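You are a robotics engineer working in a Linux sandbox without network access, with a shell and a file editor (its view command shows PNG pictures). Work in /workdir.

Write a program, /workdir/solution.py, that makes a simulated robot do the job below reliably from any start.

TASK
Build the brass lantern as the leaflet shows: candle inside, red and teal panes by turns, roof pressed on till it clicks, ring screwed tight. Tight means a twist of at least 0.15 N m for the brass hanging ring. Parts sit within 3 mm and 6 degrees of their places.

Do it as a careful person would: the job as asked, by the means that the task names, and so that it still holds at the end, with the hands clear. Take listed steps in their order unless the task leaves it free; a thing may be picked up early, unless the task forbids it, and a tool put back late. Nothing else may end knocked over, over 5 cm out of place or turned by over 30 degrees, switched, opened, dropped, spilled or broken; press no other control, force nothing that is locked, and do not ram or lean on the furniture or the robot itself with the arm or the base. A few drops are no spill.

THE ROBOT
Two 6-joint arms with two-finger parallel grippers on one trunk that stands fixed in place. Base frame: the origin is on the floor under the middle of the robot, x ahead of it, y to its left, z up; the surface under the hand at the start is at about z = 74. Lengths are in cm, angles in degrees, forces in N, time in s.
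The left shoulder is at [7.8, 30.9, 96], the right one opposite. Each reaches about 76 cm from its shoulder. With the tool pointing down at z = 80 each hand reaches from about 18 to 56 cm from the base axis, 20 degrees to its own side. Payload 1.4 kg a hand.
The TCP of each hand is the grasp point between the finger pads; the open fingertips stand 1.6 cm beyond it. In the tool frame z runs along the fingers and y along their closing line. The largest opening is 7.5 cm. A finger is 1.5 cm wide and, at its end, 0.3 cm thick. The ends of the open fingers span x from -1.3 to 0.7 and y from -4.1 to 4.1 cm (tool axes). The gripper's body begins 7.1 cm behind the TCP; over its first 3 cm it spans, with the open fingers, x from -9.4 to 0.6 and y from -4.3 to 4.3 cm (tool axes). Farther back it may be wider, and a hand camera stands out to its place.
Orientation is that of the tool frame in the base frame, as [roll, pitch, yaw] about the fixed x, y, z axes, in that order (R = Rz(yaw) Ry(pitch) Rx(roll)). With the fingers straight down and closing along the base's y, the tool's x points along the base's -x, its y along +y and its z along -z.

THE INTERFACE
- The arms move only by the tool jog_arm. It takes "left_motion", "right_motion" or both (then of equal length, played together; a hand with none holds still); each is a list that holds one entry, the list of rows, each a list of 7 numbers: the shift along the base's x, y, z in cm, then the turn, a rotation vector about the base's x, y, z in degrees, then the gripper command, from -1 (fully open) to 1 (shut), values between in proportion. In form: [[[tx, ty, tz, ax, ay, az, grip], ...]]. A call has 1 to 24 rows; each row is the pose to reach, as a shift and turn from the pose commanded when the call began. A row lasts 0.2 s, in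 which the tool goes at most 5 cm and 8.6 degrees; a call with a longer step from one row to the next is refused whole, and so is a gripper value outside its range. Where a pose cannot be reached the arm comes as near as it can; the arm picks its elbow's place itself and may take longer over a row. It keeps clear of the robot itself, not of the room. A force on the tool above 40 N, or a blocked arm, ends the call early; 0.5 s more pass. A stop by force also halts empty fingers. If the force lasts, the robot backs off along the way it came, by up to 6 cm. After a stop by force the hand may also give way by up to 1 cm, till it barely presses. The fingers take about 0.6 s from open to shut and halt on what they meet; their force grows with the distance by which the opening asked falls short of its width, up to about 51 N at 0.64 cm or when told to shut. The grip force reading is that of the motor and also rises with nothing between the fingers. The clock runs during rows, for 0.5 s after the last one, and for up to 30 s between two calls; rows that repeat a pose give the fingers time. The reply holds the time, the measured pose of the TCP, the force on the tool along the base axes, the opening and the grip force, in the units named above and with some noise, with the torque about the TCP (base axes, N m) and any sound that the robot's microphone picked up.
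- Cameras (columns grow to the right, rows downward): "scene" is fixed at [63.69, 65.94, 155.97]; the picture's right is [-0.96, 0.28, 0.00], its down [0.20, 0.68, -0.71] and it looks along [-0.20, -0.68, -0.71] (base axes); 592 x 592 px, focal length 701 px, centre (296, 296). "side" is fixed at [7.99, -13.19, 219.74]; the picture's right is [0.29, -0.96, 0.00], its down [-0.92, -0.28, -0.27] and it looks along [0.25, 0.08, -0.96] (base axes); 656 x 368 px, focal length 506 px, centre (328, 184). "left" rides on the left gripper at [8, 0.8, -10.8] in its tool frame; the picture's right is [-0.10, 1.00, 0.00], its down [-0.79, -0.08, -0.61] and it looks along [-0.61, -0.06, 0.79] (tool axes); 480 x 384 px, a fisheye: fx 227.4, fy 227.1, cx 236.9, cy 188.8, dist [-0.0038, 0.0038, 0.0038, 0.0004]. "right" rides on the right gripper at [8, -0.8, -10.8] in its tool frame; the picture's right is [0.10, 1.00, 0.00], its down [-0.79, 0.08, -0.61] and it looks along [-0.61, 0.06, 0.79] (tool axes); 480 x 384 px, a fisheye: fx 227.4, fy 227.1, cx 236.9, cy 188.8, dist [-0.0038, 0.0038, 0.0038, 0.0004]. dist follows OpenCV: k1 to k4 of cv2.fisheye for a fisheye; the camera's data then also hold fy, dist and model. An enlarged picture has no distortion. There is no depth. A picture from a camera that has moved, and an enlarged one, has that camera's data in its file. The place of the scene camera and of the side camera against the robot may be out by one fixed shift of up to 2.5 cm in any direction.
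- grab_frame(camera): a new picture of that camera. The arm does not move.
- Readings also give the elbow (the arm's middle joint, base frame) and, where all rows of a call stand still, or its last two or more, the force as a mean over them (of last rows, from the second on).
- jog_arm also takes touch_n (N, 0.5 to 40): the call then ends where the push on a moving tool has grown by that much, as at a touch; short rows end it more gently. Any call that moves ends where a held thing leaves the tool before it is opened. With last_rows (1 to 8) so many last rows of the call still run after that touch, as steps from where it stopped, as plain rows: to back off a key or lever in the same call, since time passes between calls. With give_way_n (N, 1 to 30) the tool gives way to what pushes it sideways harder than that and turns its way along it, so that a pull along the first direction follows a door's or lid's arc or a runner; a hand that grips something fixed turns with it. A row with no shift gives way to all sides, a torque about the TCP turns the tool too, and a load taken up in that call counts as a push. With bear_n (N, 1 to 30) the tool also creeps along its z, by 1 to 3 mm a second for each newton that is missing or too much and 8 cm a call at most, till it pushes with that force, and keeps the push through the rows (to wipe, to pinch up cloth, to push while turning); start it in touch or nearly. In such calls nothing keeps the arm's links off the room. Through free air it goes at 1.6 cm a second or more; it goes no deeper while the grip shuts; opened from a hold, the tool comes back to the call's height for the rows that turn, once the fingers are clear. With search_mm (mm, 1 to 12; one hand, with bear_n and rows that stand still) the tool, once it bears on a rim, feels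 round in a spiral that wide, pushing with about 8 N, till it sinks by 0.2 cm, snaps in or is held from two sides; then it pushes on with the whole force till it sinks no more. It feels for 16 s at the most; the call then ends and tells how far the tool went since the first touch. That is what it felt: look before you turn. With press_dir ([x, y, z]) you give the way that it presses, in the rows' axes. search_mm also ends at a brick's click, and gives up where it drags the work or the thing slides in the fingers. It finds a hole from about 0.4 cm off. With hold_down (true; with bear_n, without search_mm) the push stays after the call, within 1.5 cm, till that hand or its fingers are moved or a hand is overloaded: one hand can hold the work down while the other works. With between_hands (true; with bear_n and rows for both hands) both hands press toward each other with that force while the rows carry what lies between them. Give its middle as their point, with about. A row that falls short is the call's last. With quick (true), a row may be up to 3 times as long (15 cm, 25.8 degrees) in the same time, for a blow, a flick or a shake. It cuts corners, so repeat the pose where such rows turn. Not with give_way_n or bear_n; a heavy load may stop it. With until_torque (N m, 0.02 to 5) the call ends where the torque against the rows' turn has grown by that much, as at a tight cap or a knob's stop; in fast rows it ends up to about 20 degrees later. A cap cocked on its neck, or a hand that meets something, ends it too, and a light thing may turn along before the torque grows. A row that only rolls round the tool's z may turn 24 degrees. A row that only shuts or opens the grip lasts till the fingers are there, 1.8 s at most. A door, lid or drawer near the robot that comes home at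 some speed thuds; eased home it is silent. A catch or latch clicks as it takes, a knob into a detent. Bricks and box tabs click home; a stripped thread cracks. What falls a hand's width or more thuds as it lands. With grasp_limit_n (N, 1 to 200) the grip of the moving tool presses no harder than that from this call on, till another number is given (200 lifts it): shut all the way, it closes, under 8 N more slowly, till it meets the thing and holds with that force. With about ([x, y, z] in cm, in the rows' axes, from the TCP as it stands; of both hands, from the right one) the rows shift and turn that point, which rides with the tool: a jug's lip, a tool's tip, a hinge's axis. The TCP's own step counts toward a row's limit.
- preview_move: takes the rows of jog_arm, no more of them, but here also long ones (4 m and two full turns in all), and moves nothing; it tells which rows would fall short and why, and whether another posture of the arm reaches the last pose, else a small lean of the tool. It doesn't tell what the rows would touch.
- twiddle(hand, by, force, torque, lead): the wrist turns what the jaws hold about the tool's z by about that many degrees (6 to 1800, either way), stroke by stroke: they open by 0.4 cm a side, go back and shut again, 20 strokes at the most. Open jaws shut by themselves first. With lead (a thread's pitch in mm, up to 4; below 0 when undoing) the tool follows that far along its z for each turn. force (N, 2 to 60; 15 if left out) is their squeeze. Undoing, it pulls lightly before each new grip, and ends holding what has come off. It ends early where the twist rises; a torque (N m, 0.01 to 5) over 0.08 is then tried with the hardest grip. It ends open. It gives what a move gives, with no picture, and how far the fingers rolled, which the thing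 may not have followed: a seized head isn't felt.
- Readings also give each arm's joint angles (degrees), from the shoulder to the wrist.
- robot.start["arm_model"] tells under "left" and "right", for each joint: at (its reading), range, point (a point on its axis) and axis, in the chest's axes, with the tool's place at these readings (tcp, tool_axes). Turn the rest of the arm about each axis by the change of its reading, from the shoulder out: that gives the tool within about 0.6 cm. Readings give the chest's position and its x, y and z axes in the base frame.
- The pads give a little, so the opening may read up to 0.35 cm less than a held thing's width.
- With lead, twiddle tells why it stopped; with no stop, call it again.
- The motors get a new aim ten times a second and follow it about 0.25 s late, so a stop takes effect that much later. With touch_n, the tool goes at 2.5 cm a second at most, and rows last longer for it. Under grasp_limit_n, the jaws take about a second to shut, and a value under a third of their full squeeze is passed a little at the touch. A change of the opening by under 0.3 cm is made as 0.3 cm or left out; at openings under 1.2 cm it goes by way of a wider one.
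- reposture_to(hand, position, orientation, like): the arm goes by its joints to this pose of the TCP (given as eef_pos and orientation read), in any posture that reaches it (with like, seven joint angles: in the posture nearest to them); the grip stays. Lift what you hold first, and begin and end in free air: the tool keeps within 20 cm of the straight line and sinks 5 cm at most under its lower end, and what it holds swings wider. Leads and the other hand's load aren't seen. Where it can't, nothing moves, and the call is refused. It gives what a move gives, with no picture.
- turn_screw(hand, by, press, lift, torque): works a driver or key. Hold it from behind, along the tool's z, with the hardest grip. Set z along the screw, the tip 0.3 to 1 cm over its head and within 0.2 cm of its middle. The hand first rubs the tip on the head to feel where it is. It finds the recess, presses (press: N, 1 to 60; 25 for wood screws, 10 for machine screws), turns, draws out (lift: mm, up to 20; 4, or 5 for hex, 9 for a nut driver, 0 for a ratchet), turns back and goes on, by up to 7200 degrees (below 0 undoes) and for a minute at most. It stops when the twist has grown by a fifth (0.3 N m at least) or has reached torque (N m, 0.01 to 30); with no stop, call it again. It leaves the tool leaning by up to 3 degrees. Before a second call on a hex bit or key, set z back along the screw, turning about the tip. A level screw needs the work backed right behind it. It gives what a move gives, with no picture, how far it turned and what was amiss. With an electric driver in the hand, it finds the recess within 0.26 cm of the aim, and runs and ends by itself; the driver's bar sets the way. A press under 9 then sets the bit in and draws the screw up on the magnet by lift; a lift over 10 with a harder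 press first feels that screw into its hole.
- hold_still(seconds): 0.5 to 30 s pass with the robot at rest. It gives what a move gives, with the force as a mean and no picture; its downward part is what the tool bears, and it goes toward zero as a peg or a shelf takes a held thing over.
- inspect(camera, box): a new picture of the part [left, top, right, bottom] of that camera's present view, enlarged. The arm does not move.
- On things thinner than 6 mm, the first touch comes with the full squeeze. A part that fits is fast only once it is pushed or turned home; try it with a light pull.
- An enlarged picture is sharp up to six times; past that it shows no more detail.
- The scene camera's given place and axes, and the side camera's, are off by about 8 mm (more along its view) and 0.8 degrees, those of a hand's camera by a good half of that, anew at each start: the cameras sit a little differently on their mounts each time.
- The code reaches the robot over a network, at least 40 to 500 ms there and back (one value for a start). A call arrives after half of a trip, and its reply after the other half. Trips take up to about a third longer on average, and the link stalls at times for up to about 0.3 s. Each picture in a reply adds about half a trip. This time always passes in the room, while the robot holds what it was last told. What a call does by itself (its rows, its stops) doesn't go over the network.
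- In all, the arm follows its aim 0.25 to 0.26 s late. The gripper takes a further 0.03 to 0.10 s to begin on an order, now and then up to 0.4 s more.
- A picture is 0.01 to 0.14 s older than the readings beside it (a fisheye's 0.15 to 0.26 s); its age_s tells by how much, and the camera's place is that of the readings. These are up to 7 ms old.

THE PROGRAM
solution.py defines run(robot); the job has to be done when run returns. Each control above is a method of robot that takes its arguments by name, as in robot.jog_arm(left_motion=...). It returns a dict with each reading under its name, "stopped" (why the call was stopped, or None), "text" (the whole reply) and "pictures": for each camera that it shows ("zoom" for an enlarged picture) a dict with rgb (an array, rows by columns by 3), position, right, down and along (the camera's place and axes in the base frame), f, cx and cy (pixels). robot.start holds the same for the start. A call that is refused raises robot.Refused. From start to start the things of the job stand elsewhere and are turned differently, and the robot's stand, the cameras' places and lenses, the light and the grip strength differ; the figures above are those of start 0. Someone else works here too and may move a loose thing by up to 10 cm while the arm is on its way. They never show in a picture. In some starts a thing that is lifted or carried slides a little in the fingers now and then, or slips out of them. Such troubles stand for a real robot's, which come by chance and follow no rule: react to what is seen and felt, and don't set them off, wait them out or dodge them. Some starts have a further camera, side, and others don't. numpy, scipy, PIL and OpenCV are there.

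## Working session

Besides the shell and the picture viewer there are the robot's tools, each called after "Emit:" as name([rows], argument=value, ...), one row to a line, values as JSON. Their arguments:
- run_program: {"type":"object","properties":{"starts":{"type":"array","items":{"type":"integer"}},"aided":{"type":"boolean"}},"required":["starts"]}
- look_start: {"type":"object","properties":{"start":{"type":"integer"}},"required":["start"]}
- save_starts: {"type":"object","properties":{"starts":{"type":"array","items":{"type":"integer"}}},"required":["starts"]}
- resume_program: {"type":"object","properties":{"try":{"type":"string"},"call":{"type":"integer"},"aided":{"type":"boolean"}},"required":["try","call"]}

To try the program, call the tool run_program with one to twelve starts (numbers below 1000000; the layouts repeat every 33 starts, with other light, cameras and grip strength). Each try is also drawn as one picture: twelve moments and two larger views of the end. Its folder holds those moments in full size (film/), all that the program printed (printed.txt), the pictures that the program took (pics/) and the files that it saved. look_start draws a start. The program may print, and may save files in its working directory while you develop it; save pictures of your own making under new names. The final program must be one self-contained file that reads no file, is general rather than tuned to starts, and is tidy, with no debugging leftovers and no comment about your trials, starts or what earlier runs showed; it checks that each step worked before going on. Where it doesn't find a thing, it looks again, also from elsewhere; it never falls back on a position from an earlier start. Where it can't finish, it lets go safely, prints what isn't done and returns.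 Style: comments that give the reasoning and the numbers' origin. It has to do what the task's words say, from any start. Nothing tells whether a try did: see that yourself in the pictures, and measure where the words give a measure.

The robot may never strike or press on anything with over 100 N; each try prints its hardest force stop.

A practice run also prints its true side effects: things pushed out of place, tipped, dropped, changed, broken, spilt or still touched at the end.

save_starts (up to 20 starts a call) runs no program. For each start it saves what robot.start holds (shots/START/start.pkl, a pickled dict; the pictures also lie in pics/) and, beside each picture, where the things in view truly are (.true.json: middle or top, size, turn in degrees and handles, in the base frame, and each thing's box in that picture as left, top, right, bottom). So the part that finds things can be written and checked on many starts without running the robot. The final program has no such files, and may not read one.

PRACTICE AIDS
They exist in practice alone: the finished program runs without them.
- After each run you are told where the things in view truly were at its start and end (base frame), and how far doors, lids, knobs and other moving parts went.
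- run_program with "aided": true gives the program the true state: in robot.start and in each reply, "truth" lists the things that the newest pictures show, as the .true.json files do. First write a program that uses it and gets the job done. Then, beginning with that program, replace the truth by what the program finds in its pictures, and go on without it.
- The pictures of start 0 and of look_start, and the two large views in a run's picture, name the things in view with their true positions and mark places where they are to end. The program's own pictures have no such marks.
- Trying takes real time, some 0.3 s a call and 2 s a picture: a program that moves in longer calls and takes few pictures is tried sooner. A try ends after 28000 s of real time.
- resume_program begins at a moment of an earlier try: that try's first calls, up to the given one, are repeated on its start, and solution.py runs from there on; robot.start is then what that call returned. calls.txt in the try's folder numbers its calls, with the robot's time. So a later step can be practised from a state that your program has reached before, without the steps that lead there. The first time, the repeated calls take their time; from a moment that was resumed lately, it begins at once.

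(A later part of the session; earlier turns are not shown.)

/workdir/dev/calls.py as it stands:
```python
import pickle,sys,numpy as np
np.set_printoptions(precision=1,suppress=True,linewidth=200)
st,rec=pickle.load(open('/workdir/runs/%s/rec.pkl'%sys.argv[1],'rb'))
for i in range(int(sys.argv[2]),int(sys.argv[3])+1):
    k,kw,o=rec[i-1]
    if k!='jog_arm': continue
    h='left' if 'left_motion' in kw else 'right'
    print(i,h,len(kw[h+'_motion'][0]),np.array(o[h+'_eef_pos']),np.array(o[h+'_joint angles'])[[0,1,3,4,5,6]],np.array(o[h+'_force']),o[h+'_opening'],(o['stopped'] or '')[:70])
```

```bash
cd /workdir && awk -F'[][ ]' '($2>=212 && $2<=236)||($2>=705&&$2<=728)' runs/017_start2/log.txt | grep -v "seen \|!! prev" | cut -c1-150;  python3 dev/calls.py 017_start8 386 394 | cut -c1-160;  python3 dev/calls.py 017_start8 458 475 | cut -c1-160; awk -F'[][ ]' '($2>=1392 && $2<=1432)' runs/017_start13/log.txt | grep -v "seen " | cut -c1-190; python3 dev/calls.py 017_start13 1400 1430 | cut -c1-160
```

```text
[216 306s]    locate right frame 0.78 1.0 [-0.08  0.01 -0.04 -0.17 -0.03  0.14]
[216 306s]    locate right red pane 0.0 0.0 [ 0.  0.  0.  0. -0. -0.]
[217 306s]    locate left frame 0.81 0.85 [-0.17  0.16  0.08  0.34  0.13  0.08]
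[217 306s]    locate left red pane 0.0 0.0 [ 0.  0.  0. -0. -0.  0.]
[218 306s]    locate scene frame 0.9 0.75 [-0.67 -0.41  0.    0.12  0.03 -0.56]
[218 306s]    locate scene red pane 0.27 0.29 [-0.   -0.01  0.01  0.14 -0.3   0.31]
[219 306s]    locate side frame 0.64 0.66 [ 0.05  0.02  0.08  0.02 -0.1  -0.12]
[219 306s]    locate side red pane 0.0 0.0 [ 0.  0.  0. -0. -0.  0.]
[219 306s] ===== red pane
[224 319s]   FALSE sight scene frame
[231 319s]    locate right frame 0.83 1.0 [ 0.05 -0.18 -0.09 -0.22  0.06 -0.11]
[231 319s]    locate right red pane 0.0 0.0 [-0.15  0.02 -0.18 -0.05  0.2   0.06]
[232 319s]    locate left frame 0.86 1.0 [-0.37  0.36 -0.09  0.24  0.24  0.14]
[232 319s]    locate left red pane 0.59 0.39 [ 0.1   0.07 -0.24 -0.1   0.07  0.11]
[234 319s]    locate right frame 0.83 1.0 [ 0.04 -0.16 -0.1  -0.23  0.06 -0.09]
[234 319s]    locate right red pane 0.0 0.0 [ 0.03 -0.17 -0.06 -0.1   0.03 -0.14]
[235 319s]    locate left frame 0.87 1.0 [-0.39  0.37 -0.08  0.24  0.24  0.16]
[235 319s]    locate left red pane 0.63 0.35 [ 0.29  0.42 -0.55  0.2   0.18  0.41]
[236 319s]    locate scene frame 0.33 0.56 [-0.71 -0.41 -0.05  0.06  0.05 -0.66]
[709 1115s]    locate right frame 0.82 0.92 [-0.07  0.04 -0.03 -0.01 -0.08  0.17]
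[709 1115s]    locate right teal pane 0.53 0.51 [-0.07 -0.04 -0.08  0.02 -0.03  0.06]
[710 1115s]    locate left frame 0.82 0.72 [-0.01  0.05  0.08  0.08 -0.03  0.48]
[710 1115s]    locate left teal pane 0.0 0.0 [-0. -0.  0. -0. -0. -0.]
[711 1115s]    locate scene frame 0.76 0.75 [-0.67 -0.53  0.02  0.06 -0.03 -0.62]
[711 1115s]    locate scene teal pane 0.0 0.0 [ 0.01 -0.53  0.15 -0.24 -0.05 -0.14]
[712 1115s]    locate side frame 0.63 0.49 [ 0.02  0.    0.05 -0.08 -0.2  -0.03]
[712 1115s]    locate side teal pane 0.0 0.0 [ 0. -0.  0.  0. -0.  0.]
[712 1115s] ===== teal pane
[718 1130s]   FALSE sight scene frame
[725 1130s]    locate right frame 0.84 1.0 [ 0.06 -0.11 -0.13 -0.15  0.01 -0.11]
[725 1130s]    locate right teal pane 0.64 0.31 [ 0.01 -0.02 -0.16  0.05 -0.01 -0.17]
[727 1130s]    locate right frame 0.83 1.0 [ 0.06 -0.11 -0.12 -0.14  0.01 -0.1 ]
[727 1130s]    locate right teal pane 0.64 0.32 [ 0.01 -0.02 -0.16  0.03 -0.01 -0.19]
[727 1130s] ===== roof
[727 1130s] short [0.]
[727 1130s] grip right 45.0 -11.87
388 right 8 [ 30.9 -38.8 105.2] [-19.4 -10.9  98.2  70.   89.7  -1.1] [-0.8 -0.1 -0.1] 5.12 
390 left 24 [54.8 20.9 81.4] [-4.1 71.5 41.9 73.7 56.7 68.9] [-2.9 -1.2 -0.1] 7.24 
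392 left 9 [54.9 21.7 77.6] [-5.2 75.7 42.9 68.8 55.7 67.8] [-3.9 -0.1  4.6] 7.2 
393 left 3 [55.1 21.6 78. ] [-5.1 75.7 42.  69.3 55.7 68.1] [-0.6 -0.3  2.3] 7.24 
394 left 3 [55.  21.6 78.1] [-5.1 75.7 41.7 69.9 55.7 68.2] [ 1.1  0.  -0.5] 7.24 
460 right 8 [ 31.1 -38.7 105.1] [-19.3 -10.5  98.1  69.8  89.7  -0.9] [0.1 0.  0.3] 5.12 
462 left 24 [54.8 21.  81.5] [-4.2 71.7 41.5 74.1 56.8 68.8] [-3.  -1.4 -0.5] 7.24 
464 left 9 [55.1 21.7 76.9] [-5.1 77.3 40.8 69.  56.4 68.2] [-3.8 -0.3  1.4] 7.24 
465 left 2 [54.7 21.6 76.2] [-5.2 78.5 40.8 69.2 55.6 68.1] [-2.7 -0.3  4. ] 7.2 
466 left 2 [54.8 21.6 76.1] [-5.1 78.4 41.1 68.9 55.7 68.1] [0.8 1.1 2.7] 7.2 
467 left 2 [54.9 21.4 76. ] [-4.9 78.  41.9 67.5 55.9 68.2] [4.5 1.4 0.6] 7.24 
468 left 2 [54.9 21.6 76. ] [-5.1 77.8 42.3 67.3 56.  68.5] [-0.9 -0.8  2.4] 7.24 
469 left 4 [54.9 21.6 75.8] [-5.  78.  42.2 67.3 56.3 68.4] [-2.6 -0.6  4.5] 7.24 
470 left 3 [55.  21.6 75.8] [-5.  78.5 41.  67.8 56.4 68.5] [2.7 0.7 3.4] 5.28 
471 left 8 [54.7 22.2 77.3] [-5.1 76.3 41.1 70.7 58.8 68.5] [ 2.  -0.4 -1.8] 5.28 
473 left 4 [54.7 22.3 79.4] [-5.2 73.9 40.9 73.1 58.8 68.5] [ 9.4  1.3 -2. ] 5.28 
[1399 1594s]    make_out right bead [0.7  0.69 0.66 0.65 0.65 0.65 0.65 0.65] 20 0.81 1.0 -0.07 [ 30.82 -19.82  75.74] 108.06 
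[1399 1594s]  TRUTH [31.2, -19.6, 75.2] 0 50.0
[1399 1594s]  SOUGHT [ 30.82 -19.82  75.74] 108.06 [ 0.95 -0.09 -0.31] [0.11 0.99 0.05]
[1399 1594s] rescue right 4.6 True 0.0 72.0 [12.18 57.87 86.16 68.48 75.83 11.93]
[1405 1605s]    locate right bead 0.7 1.0 [ 0.24 -0.23 -0.23 -0.01  7.44  0.  ]
[1412 1615s] shut 3.24 [ 0.32 -0.47 -0.28  1.19  0.18  0.51]
[1414 1618s]    locate right bead 0.55 0.91 [ 0.09 -0.44  0.06  3.86 10.27  0.  ]
[1415 1618s]    make_out right bead [0.6  0.6  0.6  0.59 0.59 0.58 0.58 0.57] 5 0.78 0.87 -0.29 [ 30.33 -20.43  75.93] 129.47 
[1415 1618s] TROUBLE a place is out of the right arm's reach
[1415 1618s] ===== bead
[1424 1630s] TROUBLE a place is out of the right arm's reach
[1424 1630s] ===== bead
[1428 1633s] TROUBLE a place is out of the right arm's reach
[1428 1633s] ===== bead
[1430 1637s]    locate right bead 0.72 0.87 [ 0.04 -0.07 -0.04 -2.2   0.59  0.01]
[1430 1637s] TROUBLE there is no room to set the bead down
[1430 1637s] ===== bead
1401 left 8 [ 30.4  38.8 104.9] [-20.3 -11.3  99.1  70.3  88.5  -2.4] [-0.2 -0.3  0.2] 6.27 
1402 right 1 [ 28.9 -18.6  96.5] [ 25.8  -6.8 113.6  59.4  88.7  -1.1] [-0.5  0.1  0.1] 6.0 
1404 right 15 [ 31.6 -19.6  80.5] [11.9 51.2 87.8 73.1 76.2 11.8] [-2.4  0.1  1. ] 6.0 
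1406 right 8 [ 31.5 -19.4  76.7] [11.7 64.6 78.  77.8 74.5 10.1] [-4.7  0.1  4.5] 6.0 
1407 right 2 [ 31.5 -19.4  76.7] [11.7 64.8 77.7 78.1 74.5 10.1] [-0.9  0.9  3.4] 6.0 
1408 right 2 [ 31.5 -19.5  76.7] [11.6 64.8 77.7 78.1 74.6 10. ] [-1.3  2.1  6.5] 5.97 
1409 right 2 [ 31.5 -19.5  76.6] [11.6 64.8 77.9 77.9 74.6 10. ] [0.3 1.3 8.2] 5.97 
1410 right 2 [ 31.5 -19.5  76.5] [11.6 64.8 77.9 77.8 74.6  9.9] [2.5 1.9 8.9] 5.97 
1411 right 2 [ 31.5 -19.5  76.5] [11.6 64.8 77.9 77.8 74.7  9.9] [-0.2  2.7 11.8] 5.97 
1412 right 3 [ 31.4 -20.   76.4] [11.3 64.7 78.4 77.5 75.9  9.9] [-0.3  0.4  9.7] 3.24 
1413 right 8 [ 31.4 -20.   77.3] [11.2 61.9 80.6 76.8 75.4  8.9] [-0.1 -0.1 -0.3] 3.24 
1417 right 7 [ 31.4 -20.1  81.2] [11.1 56.2 81.4 81.3 75.2  8.5] [-0.1  1.1 -0.2] 3.24 
1419 left 8 [ 31.9  30.1 105. ] [ -1.  -11.2  98.9  70.6  88.1  -2.4] [-0.2  0.3 -0.8] 6.27 
1421 right 21 [ 32.  -29.4 105.1] [  0.7 -12.5  99.9  69.1  88.8  -0.9] [ 0.2 -0.1 -0.8] 3.24 
```

```bash
cd /workdir && ls && wc -l src/*.py dev/*.py && cat mk.sh py.sh rs.sh ed.py
```

```text
__pycache__
dev
ed.py
mk.sh
mont.py
pics
py.sh
rs.sh
runs
shots
solution.py
src
start0
   148 src/1_geometry.py
   135 src/2_shapes.py
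   272 src/3_vision.py
   107 src/4_world.py
   187 src/5_arm.py
   282 src/6_bench.py
   185 src/7_plan.py
   272 src/8_rescue.py
   370 src/9_job.py
     8 dev/calls.py
    98 dev/debug.py
    44 dev/drop.py
    29 dev/e1.py
    26 dev/e2.py
    26 dev/e3.py
    32 dev/e4.py
    15 dev/e5.py
    27 dev/e6.py
    37 dev/e7.py
    42 dev/ex.py
    48 dev/kin.py
  1956 dev/lib.py
    23 dev/off.py
     5 dev/r1.py
    38 dev/shapes0.py
    16 dev/slides.py
    40 dev/tools.py
   204 dev/vis.py
  4672 total
#!/bin/bash
# mk.sh [extra files] : development build
cd /workdir; cat src/[1-9]*.py "$@" dev/debug.py > solution.py; python3 -m py_compile solution.py
#!/bin/bash
PYTHONPATH=$PYTHONPATH:/workdir/dev:/workdir exec python3 "$@"
#!/bin/bash
# rs.sh TRY CALL script.py : build that resumes from a snapshot (script defines run using restore(robot,BLOB))
cd /workdir; python3 -c "
import base64,zlib;print('BLOB=%r'%base64.b64encode(zlib.compress(open('runs/$1/snap/$2.pkl','rb').read())))" > /tmp/blob.py; ./mk.sh /tmp/blob.py $3
def sub(f,*pairs):
    import glob
    p,=glob.glob('/workdir/src/%s*.py'%f) if isinstance(f,int) else [f]; s=open(p).read()
    for a,b in zip(pairs[::2],pairs[1::2]):
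        assert s.count(a)==1,(s.count(a),a)
        s=s.replace(a,b)
    open(p,'w').write(s)
def between(n,a,b,new):
    import glob
    p,=glob.glob('/workdir/src/%d*.py'%n); s=open(p).read()
    assert s.count(a)==1,(s.count(a),a)
    i=s.index(a); j=s.index(b,i) if b else len(s)
    open(p,'w').write(s[:i]+new+s[j:])
```

```bash
cd /workdir && cat src/1_geometry.py src/2_shapes.py
```

```text
"""Builds the brass lantern: candle, red panes, teal panes, roof, bead, hanging ring.

The fits are about a millimetre wide, while the arms' readings are off by degrees. So each part is located by
laying a model of its edges over enlarged pictures, the same sightings calibrate arms and cameras, and a held part
is brought to its seat by what a picture of both shows. Lengths are in cm, angles in degrees, poses 4x4 matrices.
"""
import itertools
from contextlib import suppress
from types import SimpleNamespace

import cv2
import numpy as np
from numpy.linalg import inv, norm
from scipy.spatial import ConvexHull
from scipy.spatial.transform import Rotation

TABLE = 74.0  # height of the table, from the robot's description; calibration takes up what it is off by


class Trouble(Exception):
    """A step can't be done."""


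# ---------------------------------------------------------------------------------------------------- geometry

def rot(vector):
    return cv2.Rodrigues(np.radians(np.asarray(vector, float)))[0]


def rotvec(R):
    return np.degrees(Rotation.from_matrix(R).as_rotvec())


def pose(p=(0, 0, 0), R=np.eye(3)):
    T = np.eye(4)
    T[:3, :3], T[:3, 3] = R, p
    return T


def spin(angle):
    return pose(R=rot([0, 0, angle]))


def up(height):
    return pose([0, 0, height])


def standing(x, y, yaw=0.0):
    return pose([x, y, TABLE]) @ spin(yaw)


def apply(T, points):
    return np.asarray(points, float) @ T[:3, :3].T + T[:3, 3]


def nudge(T, d):
    """T shifted by d[:3] and turned by d[3:], in its own axes."""
    return T @ pose(d[:3], rot(d[3:]))


def offset(A, B):
    """The nudge that takes A to B."""
    D = inv(A) @ B
    return np.r_[D[:3, 3], rotvec(D[:3, :3])]


def carried(T):
    """The matrix that turns a small nudge of a frame into the nudge of what is fixed at T in that frame."""
    R = T[:3, :3].T
    return np.block([[R, R @ np.radians(np.cross(np.eye(3), T[:3, 3]).T)], [np.zeros((3, 3)), R]])


def unit(v):
    return v / (norm(v, axis=-1, keepdims=True) + 1e-12)


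def bearing(v):
    return np.degrees(np.arctan2(v[1], v[0]))


def yaw_of(T):
    return bearing(T[:3, 0])


def lean_of(T):
    return np.degrees(np.arccos(np.clip(T[2, 2], -1, 1)))


def wrap(angle, period=360):
    return (angle + period / 2) % period - period / 2


def ramp(x, zero, one):
    return np.clip((x - zero) / (one - zero), 0, 1)


# -------------------------------------------------------------------------------------------------- kinematics
# Link lengths and joint ranges are those of robot.start["arm_model"], without its fixed third joint.

SIDE = {"left": -1, "right": 1}
UPPER_ARM, FOREARM, FOREARM_CRANK = 26.4, np.hypot(24.5, 6.0), np.degrees(np.arctan2(6.0, 24.5))
JOINT_MIN = np.array([-148.0, -88, 2, -88, 2, -118])
JOINT_MAX = np.array([173.0, 118, 165, 88, 178, 118])
LEVEL_TOOL = np.array([[0, 0, 1.0], [0, 1, 0], [-1, 0, 0]])


def shoulder(hand):
    return np.array([6.0, -30.0 * SIDE[hand], 96.0])


def forward(hand, q):
    s = SIDE[hand]
    R = rot([0, 0, s * q[0]])
    p = shoulder(hand) + R @ [2, 0, 0]
    for turn, link in (([0, q[1], 0], [0, 0, UPPER_ARM]), ([0, q[2] - 90, 0], [24.5, 0, 6]),
                       ([0, q[3], 0], [7.4, 0, 0]), ([0, 0, s * (90 - q[4])], [16.63, 0, 0]),
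                       ([s * q[5], 0, 0], [0, 0, -4.4])):
        R = R @ rot(turn)
        p = p + R @ link
    return pose(p, R @ LEVEL_TOOL)


def inverse(hand, T):
    """The joint angles for tool pose T with the elbow up, and how much farther the arm could stretch."""
    s = SIDE[hand]
    wrist = apply(T, [-4.4, 0, -16.63]) - shoulder(hand)
    R = rot([0, 0, -bearing(wrist)]) @ T[:3, :3] @ LEVEL_TOOL.T
    pitch, swing, roll = np.arctan2(-R[2, 0], R[0, 0]), np.arcsin(np.clip(R[1, 0], -1, 1)), np.arctan2(-R[1, 2], R[1, 1])
    out, high = norm(wrist[:2]) - 2 - 7.4 * np.cos(pitch), wrist[2] + 7.4 * np.sin(pitch)
    span = np.hypot(out, high)
    bend = np.arccos(np.clip((span ** 2 - UPPER_ARM ** 2 - FOREARM ** 2) / (2 * UPPER_ARM * FOREARM), -1, 1))
    lift = np.arctan2(out, high) - np.arctan2(FOREARM * np.sin(bend), UPPER_ARM + FOREARM * np.cos(bend))
    lift, bend, pitch, swing, roll = np.degrees([lift, bend, pitch, swing, roll])
    elbow = bend + FOREARM_CRANK
    return (np.array([s * bearing(wrist), lift, elbow, pitch - lift - elbow + 90, 90 - s * swing, s * roll]),
            UPPER_ARM + FOREARM - span)


def heading_of(T):
    """Of a tool whose closing line is level."""
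    return bearing(T[:3, 1]) - 90


def tool_at(p, heading, tilt):
    """The tool at p with its closing line level and its fingers raised by tilt from straight down, toward heading."""
    return pose(p, rot([0, 0, heading]) @ rot([0, 90 - tilt, 0]) @ LEVEL_TOOL)


# ------------------------------------------------------------------------------------------------------ shapes
# Sizes were measured on enlarged pictures of the kit. Each part's origin is the middle of its foot.

BRASS, RED, TEAL, WAX, WOOD, BLACK, GLOSSY_RED = range(7)


class Shape:
    """Edges, each with the normals of its two faces and its paint, and the triangles that can hide things."""

    def __init__(self, ends, normals, paint, triangles):
        self.ends, self.normals, self.paint, self.triangles = ends, normals, paint, triangles

    def __add__(self, other):
        return Shape(*map(np.concatenate, zip(vars(self).values(), vars(other).values())))

    def at(self, T):
        return Shape(apply(T, self.ends), self.normals @ T[:3, :3].T, self.paint, apply(T, self.triangles))

    def corners(self):
        return self.ends.reshape(-1, 3)

    def outermost(self):
        """Up to forty corners of its convex hull."""
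        hull = self.corners()[ConvexHull(self.corners()).vertices]
        return hull[::len(hull) // 40 + 1]

    def middle(self):
        return np.array([0, 0, self.corners()[:, 2].max() / 2])

    def radius(self):
        return norm(self.corners() - self.middle(), axis=1).max()


def loft(rings, paint, caps=True, convex=True):
    """The skin over a stack of counter-clockwise rings of points."""
    n, k = np.shape(rings)[:2]
    V = np.reshape(rings, (-1, 3)).astype(float)
    faces = [[i * k + j, i * k + (j + 1) % k, (i + 1) * k + (j + 1) % k, (i + 1) * k + j]
             for i in range(n - 1) for j in range(k)]
    lids = [list(range(k))[::-1], list(range((n - 1) * k, n * k))] if caps else []
    sides = {}
    for face in faces + lids:
        normal = unit(np.cross(V[face], np.roll(V[face], -1, 0)).sum(0))
        for a, b in zip(face, face[1:] + face[:1]):
            sides.setdefault((min(a, b), max(a, b)), []).append(normal)
    sides = {edge: normals for edge, normals in sides.items() if len(normals) == 2}
    triangles = [[f[0], a, b] for f in faces + (lids if convex else []) for a, b in zip(f[1:], f[2:])]
    return Shape(V[np.array(list(sides))], np.array(list(sides.values())), np.full(len(sides), paint), V[triangles])


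def lathe(profile, corners, paint, caps=True):
    """A round or many-sided body from (radius, height) pairs."""
    a = np.arange(corners) * 2 * np.pi / corners
    return loft([np.c_[r * np.cos(a), r * np.sin(a), np.full(corners, z)] for r, z in profile], paint, caps)


def block(low, high, paint):
    (x0, y0, z0), (x1, y1, z1) = low, high
    return loft([[(x0, y0, z), (x1, y0, z), (x1, y1, z), (x0, y1, z)] for z in (z0, z1)], paint)


FLOOR, POST_TOP = 1.8, 11.3  # heights in the frame
PANE_RADIUS = 5.8  # from the frame's axis to the middle of a groove
PANE_WIDTH, PANE_HEIGHT = 5.4, 9.3
NECK_TOP, STUD_TOP = 7.6, 10.7  # heights on the roof
BEAD_HEIGHT = 2.4
EYE_HEIGHT = 3.2  # middle of the hanging ring's loop


def frame_shape():
    def section(groove, z):
        half = [(0.51, -2.25), (groove, -2.25), (groove, -2.78), (-groove, -2.78), (-groove, -2.25), (-0.51, -2.25)]
        half = apply(spin(30), [(PANE_RADIUS + x, y, z) for x, y in half])
        outer, inner = (PANE_RADIUS + np.array([0.51, -0.51])) / np.cos(np.pi / 6)
        return [(outer, 0, z), *half, (inner, 0, z), *(half[::-1] * [1, -1, 1])]

    post = loft([section(0.205, FLOOR), section(0.205, 11.0), section(0.345, POST_TOP)], BRASS, convex=False)
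    base = lathe([(8.31, 0), (8.31, 0.5), (7.62, FLOOR)], 6, BRASS)
    cup = lathe([(2.76, FLOOR), (2.76, 2.7), (2.51, 2.7), (2.25, FLOOR)], 24, BRASS, caps=False)
    return sum((post.at(spin(60 * k)) for k in range(6)), base + cup)


def bead_shape():
    a = np.linspace(-1, 1, 7) * np.arcsin(1.2 / 1.61)
    belly = zip(1.675 * np.cos(a), 1.2 + 1.61 * np.sin(a))
    bore = [(0.56, BEAD_HEIGHT), (0.44, 2.28), (0.44, 0.12), (0.56, 0)]
    return lathe([*bore[2:], *belly, *bore[:3]], 24, GLOSSY_RED, caps=False)


def ring_shape():
    a = np.radians(np.arange(12) * 30)
    wire = np.c_[1.5 + 0.345 * np.cos(a), 0.345 * np.sin(a), 0 * a]
    loop = loft([wire @ rot([0, 90 - 30 * k, 0]).T + [0, 0, EYE_HEIGHT] for k in range(13)], BRASS, caps=False)
    return lathe([(1.1, 0), (1.1, 1.2), (0.7, 1.6)], 24, BRASS) + loop


def rack_shape():
    rails = (block((row + x, -12, 0.8), (row + x + 0.76, 12, 2.2), WOOD) for row in (-5, 5) for x in (-1, 0.24))
    return sum(rails, block((-7.5, -12, 0), (7.5, 12, 0.8), WOOD))


def fingers_shape(opening):
    """In the tool's frame. Per level: near and far edge along x, inner and outer face along y, and z."""
    levels = ((0.64, -6.14, 0.29, 2.2, -4.8), (0.7, -2.9, 0.04, 0.71, -1.2), (0.62, -0.67, -0.02, 0.25, 1.37))
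    rings = np.array([[(far, inner, z), (near, inner, z), (0.5, outer, z), (far, outer, z)]
                      for near, far, inner, outer, z in levels]) + [0, opening / 2, 0]
    return loft(rings, BLACK, caps=False) + loft(rings[:, ::-1] * [1, -1, 1], BLACK, caps=False)


PALM = block((-9.4, -6.2, -12), (0.7, 6.2, -4.8), BLACK)
SHAPES = {
    "frame": frame_shape(),
    "candle": (lathe([(2.21, 0), (2.21, 6.3), (2.0, 6.5)], 24, WAX)
               + lathe([(0.37, 6.5), (0.5, 7.0), (0.09, 8.5)], 14, WOOD)),
    "roof": (lathe([(7.85, 0), (7.85, 1.2), (5.77, 1.26), (5.77, 2.8), (4.61, 4.09), (3.0, 5.0), (1.5, 5.5),
                    (1.5, NECK_TOP)], 6, BRASS)
             + lathe([(0.395, NECK_TOP), (0.395, 10.53), (0.29, STUD_TOP)], 16, BRASS)),
    "bead": bead_shape(),
    "ring": ring_shape(),
    "rack": rack_shape(),
    "red pane": block((-0.15, -PANE_WIDTH / 2, 0), (0.15, PANE_WIDTH / 2, PANE_HEIGHT), RED),
    "teal pane": block((-0.15, -PANE_WIDTH / 2, 0), (0.15, PANE_WIDTH / 2, PANE_HEIGHT), TEAL),
}
# The turn about its axis after which a thing looks the same; 0 for round things.
PERIOD = {"frame": 60, "roof": 60, "candle": 0, "bead": 0, "ring": 180, "rack": 360, "red pane": 180, "teal pane": 180}
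# Upright cylinders (x, y, radius, top) that enclose a thing, for keeping the hands clear of it.
BULK = {"frame": [(0, 0, 8.3, FLOOR), (0, 0, 7.3, POST_TOP)], "candle": [(0, 0, 2.2, 6.5), (0, 0, 0.5, 8.6)],
        "roof": [(0, 0, 7.85, 1.3), (0, 0, 5.8, 3.4), (0, 0, 4, 5.2), (0, 0, 1.5, NECK_TOP), (0, 0, 0.4, STUD_TOP)],
        "bead": [(0, 0, 1.7, BEAD_HEIGHT)], "ring": [(0, 0, 1.9, 5.1)],
        "rack": [(x, y, 5, 2.2) for x in (-4, 4) for y in (-8, 0, 8)],
        "red pane": [(0, y, 1, PANE_HEIGHT) for y in (-1.8, 0, 1.8)]}
BULK["teal pane"] = BULK["red pane"]
HUE = {"red pane": RED, "bead": RED, "teal pane": TEAL, "candle": WAX}  # all else looks more or less like brass
```

```bash
cd /workdir && cat src/5_arm.py
```

```text
# ------------------------------------------------------------------------------------------------------ motion

STIFFNESS = np.array([80.0, 80, 80, 10, 10, 10])  # N m per radian, from the joints' lag under a known push


class Stopped(Trouble):
    """The robot ended a move early: it met something, or what it held left the fingers."""


def read_pose(reply, hand):
    return pose(reply[hand + "_eef_pos"],
                Rotation.from_euler("xyz", reply[hand + "_orientation"], degrees=True).as_matrix())


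def hand_balls(opening):
    """Spheres (x, y, z, radius) in the tool's frame round camera, its bracket, wrist, fingers and palm."""
    y = opening / 2
    balls = [(8, 0, -10.8, 2.4), (3.5, 0, -12, 1.3), (-4.4, 0, -12, 3.6), (-4.4, 0, -19, 5.5)]
    for s in (-1, 1):
        balls += [(0, s * (y + 0.1), 0.8, 0.8), (-1.1, s * (y + 0.3), -1.5, 1.5), (-1, s * (y + 1.2), -4.5, 1.7),
                  (-4.5, s * (y + 1.2), -4.8, 1.7), (-1.2, s * 4, -7.8, 2), (-7.6, s * 4, -7.8, 2)]
    return np.array(balls, float)


def balls_at(balls, poses):
    return np.concatenate([np.c_[apply(T, balls[:, :3]), balls[:, 3]] for T in poses])


def least_gap(balls, cylinders):
    aside = norm(balls[:, None, :2] - cylinders[:, :2], axis=2) - cylinders[:, 2]
    above = balls[:, None, 2] - cylinders[:, 3]
    return (np.where((aside > 0) & (above > 0), np.hypot(aside, above), np.maximum(aside, above)) - balls[:, 3:]).min()


class Arm:
    """One arm. Public poses are true ones; the survey converts them to what the motors must read."""

    def __init__(self, robot, hand, survey):
        self.robot, self.hand, self.survey = robot, hand, survey
        self.command = read_pose(robot.start, hand)
        self.grip = -1.0
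        self.load = None  # what the fingers hold; its T is its pose in the tool's frame
        self.heard = ""
        self.note(robot.start)

    def note(self, reply):
        self.q = inverse(self.hand, read_pose(reply, self.hand))[0]
        self.opening = reply[self.hand + "_opening"]
        self.force = np.array(reply[self.hand + "_force"])
        self.torque = np.array(reply[self.hand + "_ft_torque"])
        self.heard += reply["text"]

    def tool(self):
        return self.survey.tool(self.hand, self.q)

    def joints(self, T):
        q, room = self.survey.joints(self.hand, T)
        if room < -1:
            raise Trouble("a place is out of the %s arm's reach" % self.hand)
        return q

    def room(self, *poses):
        return min(self.survey.joints(self.hand, T)[1] for T in poses)

    def lag(self):
        """How far each joint trails its command: friction, load and whatever the tool presses on."""
        return inverse(self.hand, self.command)[0] - self.q

    def yields(self, force, q=None):
        """How far the joints must be commanded ahead for the tool to press with force (N)."""
        q = self.q if q is None else q
        shifts = np.array([(forward(self.hand, q + d) - forward(self.hand, q))[:3, 3] for d in 0.01 * np.eye(6)])
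        return np.degrees(np.degrees(shifts) @ force / STIFFNESS)  # cm per hundredth of a degree are m per degree

    def heading_to(self, T):
        return bearing(T[:3, 3] - shoulder(self.hand))

    def row(self, T):
        turn = rotvec(T[:3, :3] @ self.command[:3, :3].T)
        return [*map(float, T[:3, 3] - self.command[:3, 3]), *map(float, turn), self.grip]

    def can_follow(self, path):
        """Whether the robot would let the arm through a list of joint angles."""
        rows = [self.row(forward(self.hand, q)) for q in path[::-(len(path) // 24 + 1)][::-1]]
        return "fall short" not in self.robot.preview_move(**{self.hand + "_motion": [rows]})["text"]

    def play(self, path, pace=4.5, **options):
        """Commands a list of joint angles, a row each.

        Steps over a row's 5 cm and 8.6 degrees are split, and so are those over pace degrees at a joint: near full
        stretch a small shift throws the elbow about.
        """
        poses, last = [], self.command
        for q in np.clip(path, JOINT_MIN, JOINT_MAX):
            step, swing = offset(last, forward(self.hand, q)), np.abs(q - inverse(self.hand, last)[0]).max()
            parts = int(max(norm(step[:3]) / 4.8, norm(step[3:]) / 8.0, swing / pace)) + 1
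            poses += [nudge(last, step * k / parts) for k in range(1, parts + 1)]
            last = poses[-1]
        while poses:
            rows = []
            for row in map(self.row, poses[:24]):
                if rows and norm(np.subtract(row, rows[-1])[3:6]) > 8.5:
                    break
                rows.append(row)
            try:
                reply = self.robot.jog_arm(**{self.hand + "_motion": [rows]}, **options)
            except self.robot.Refused as refusal:
                raise Trouble(str(refusal)) from refusal
            self.note(reply)
            if reply["stopped"] or "out of reach" in reply["text"]:
                self.command = read_pose(reply, self.hand)
                raise Stopped(reply["stopped"] or "the %s arm fell short" % self.hand)
            self.command, poses = poses[len(rows) - 1], poses[len(rows):]

    def sweep(self, waypoints):
        """Through joint-space waypoints with an eased start and end."""
        speed = 3.0 if self.load else 4.0  # cm a row at the most
        points = np.array([self.q + self.lag(), *waypoints])
        steps = [offset(forward(self.hand, a), forward(self.hand, b)) for a, b in zip(points, points[1:])]
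        marks = np.cumsum([0] + [max(norm(d[:3]), norm(d[3:]) / 1.9, 0.01) for d in steps])
        eased = (1 - np.cos(np.linspace(0, np.pi, int(marks[-1] / speed * np.pi / 2) + 3)[1:])) / 2
        self.play([[np.interp(t * marks[-1], marks, joint) for joint in points.T] for t in [*eased, 1, 1]], pace=10)

    def follow(self, poses, lead=0.0, **options):
        """Through poses, a row each, with the joints commanded ahead by lead."""
        self.play([self.joints(T) + lead for T in poses], **options)

    def glide(self, T, speed=1.0, lead=None, rows=1):
        """In a straight line to T at speed (cm a row). The joints' present lag is kept, or fades into lead."""
        start, lag = self.tool(), self.lag()
        step, lead = offset(start, T), lag if lead is None else lead
        rows += int(max(norm(step[:3]), norm(step[3:]) / 4) / speed)
        shares = [k / rows for k in range(1, rows + 1)] + [1]
        self.play([self.joints(nudge(start, step * s)) + (1 - s) * lag + s * lead for s in shares])

    def settle(self, T, within, point=(0, 0, 0), tries=5):
        """Adds what the soft joints fall short by until point (tool frame) is where pose T would have it."""
        for _ in range(tries):
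            miss = (apply(T, point) - apply(self.tool(), point)) * [1, 1, 0.6]  # height matters less
            if norm(miss) < within and norm(offset(T, self.tool())[3:]) < 0.8:
                return
            lead = self.lag() - 0.2 * (self.joints(T) - self.q)
            self.follow([T, T], np.clip(lead, -4, 4))

    def descend(self, T, within):
        """Slowly down to T with open fingers, without pressing on if they land on something."""
        self.glide(up(0.15) @ T, 0.7)
        if norm(offset(T, self.tool())[:3]) > 1.1:
            raise Stopped("the %s hand met something" % self.hand)
        self.settle(T, within)

    def twist(self, point, angle, push, **options):
        """Turns the tool about the vertical through point, while it pushes down with push (N)."""
        angles = [*np.linspace(0, angle, int(abs(angle) / 4.2) + 2), angle]
        path = [self.joints(pose(point) @ spin(a) @ pose(-point) @ self.tool()) for a in angles]
        self.play([q + self.yields([0, 0, -push], q) for q in path], **options)

    def open_to(self, width):
        grip = float(np.clip(1 - 2 * width / 7.5, -1, 1))
        if abs(grip - self.grip) > 0.1:
            self.grip = grip
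            self.play([self.q + self.lag()])

    def shut(self, force):
        self.grip = 1.0
        with suppress(Stopped):  # a part that shifts as the pads meet it can pass for lost; the opening will tell
            self.play([self.q + self.lag()] * 3, grasp_limit_n=force)

    def holds(self, widths):
        """The pads give, so the opening reads a little less than the width."""
        return any(-0.45 < self.opening - width < 0.25 for width in widths)

    def let_go(self, by):
        """Eases any push first, so that the hand doesn't spring aside as the fingers open."""
        self.load = None
        with suppress(Stopped):
            self.glide(self.tool(), lead=0.0)
        self.open_to(self.opening + by)

    def balls(self):
        """Spheres (x, y, z, radius) in the tool's frame that enclose the hand and its load."""
        if not self.load:
            return hand_balls(self.opening)
        corners = apply(self.load.T, SHAPES[self.load.name].outermost())
        return np.r_[hand_balls(self.opening), [(*p, 0.3) for p in corners]]
```

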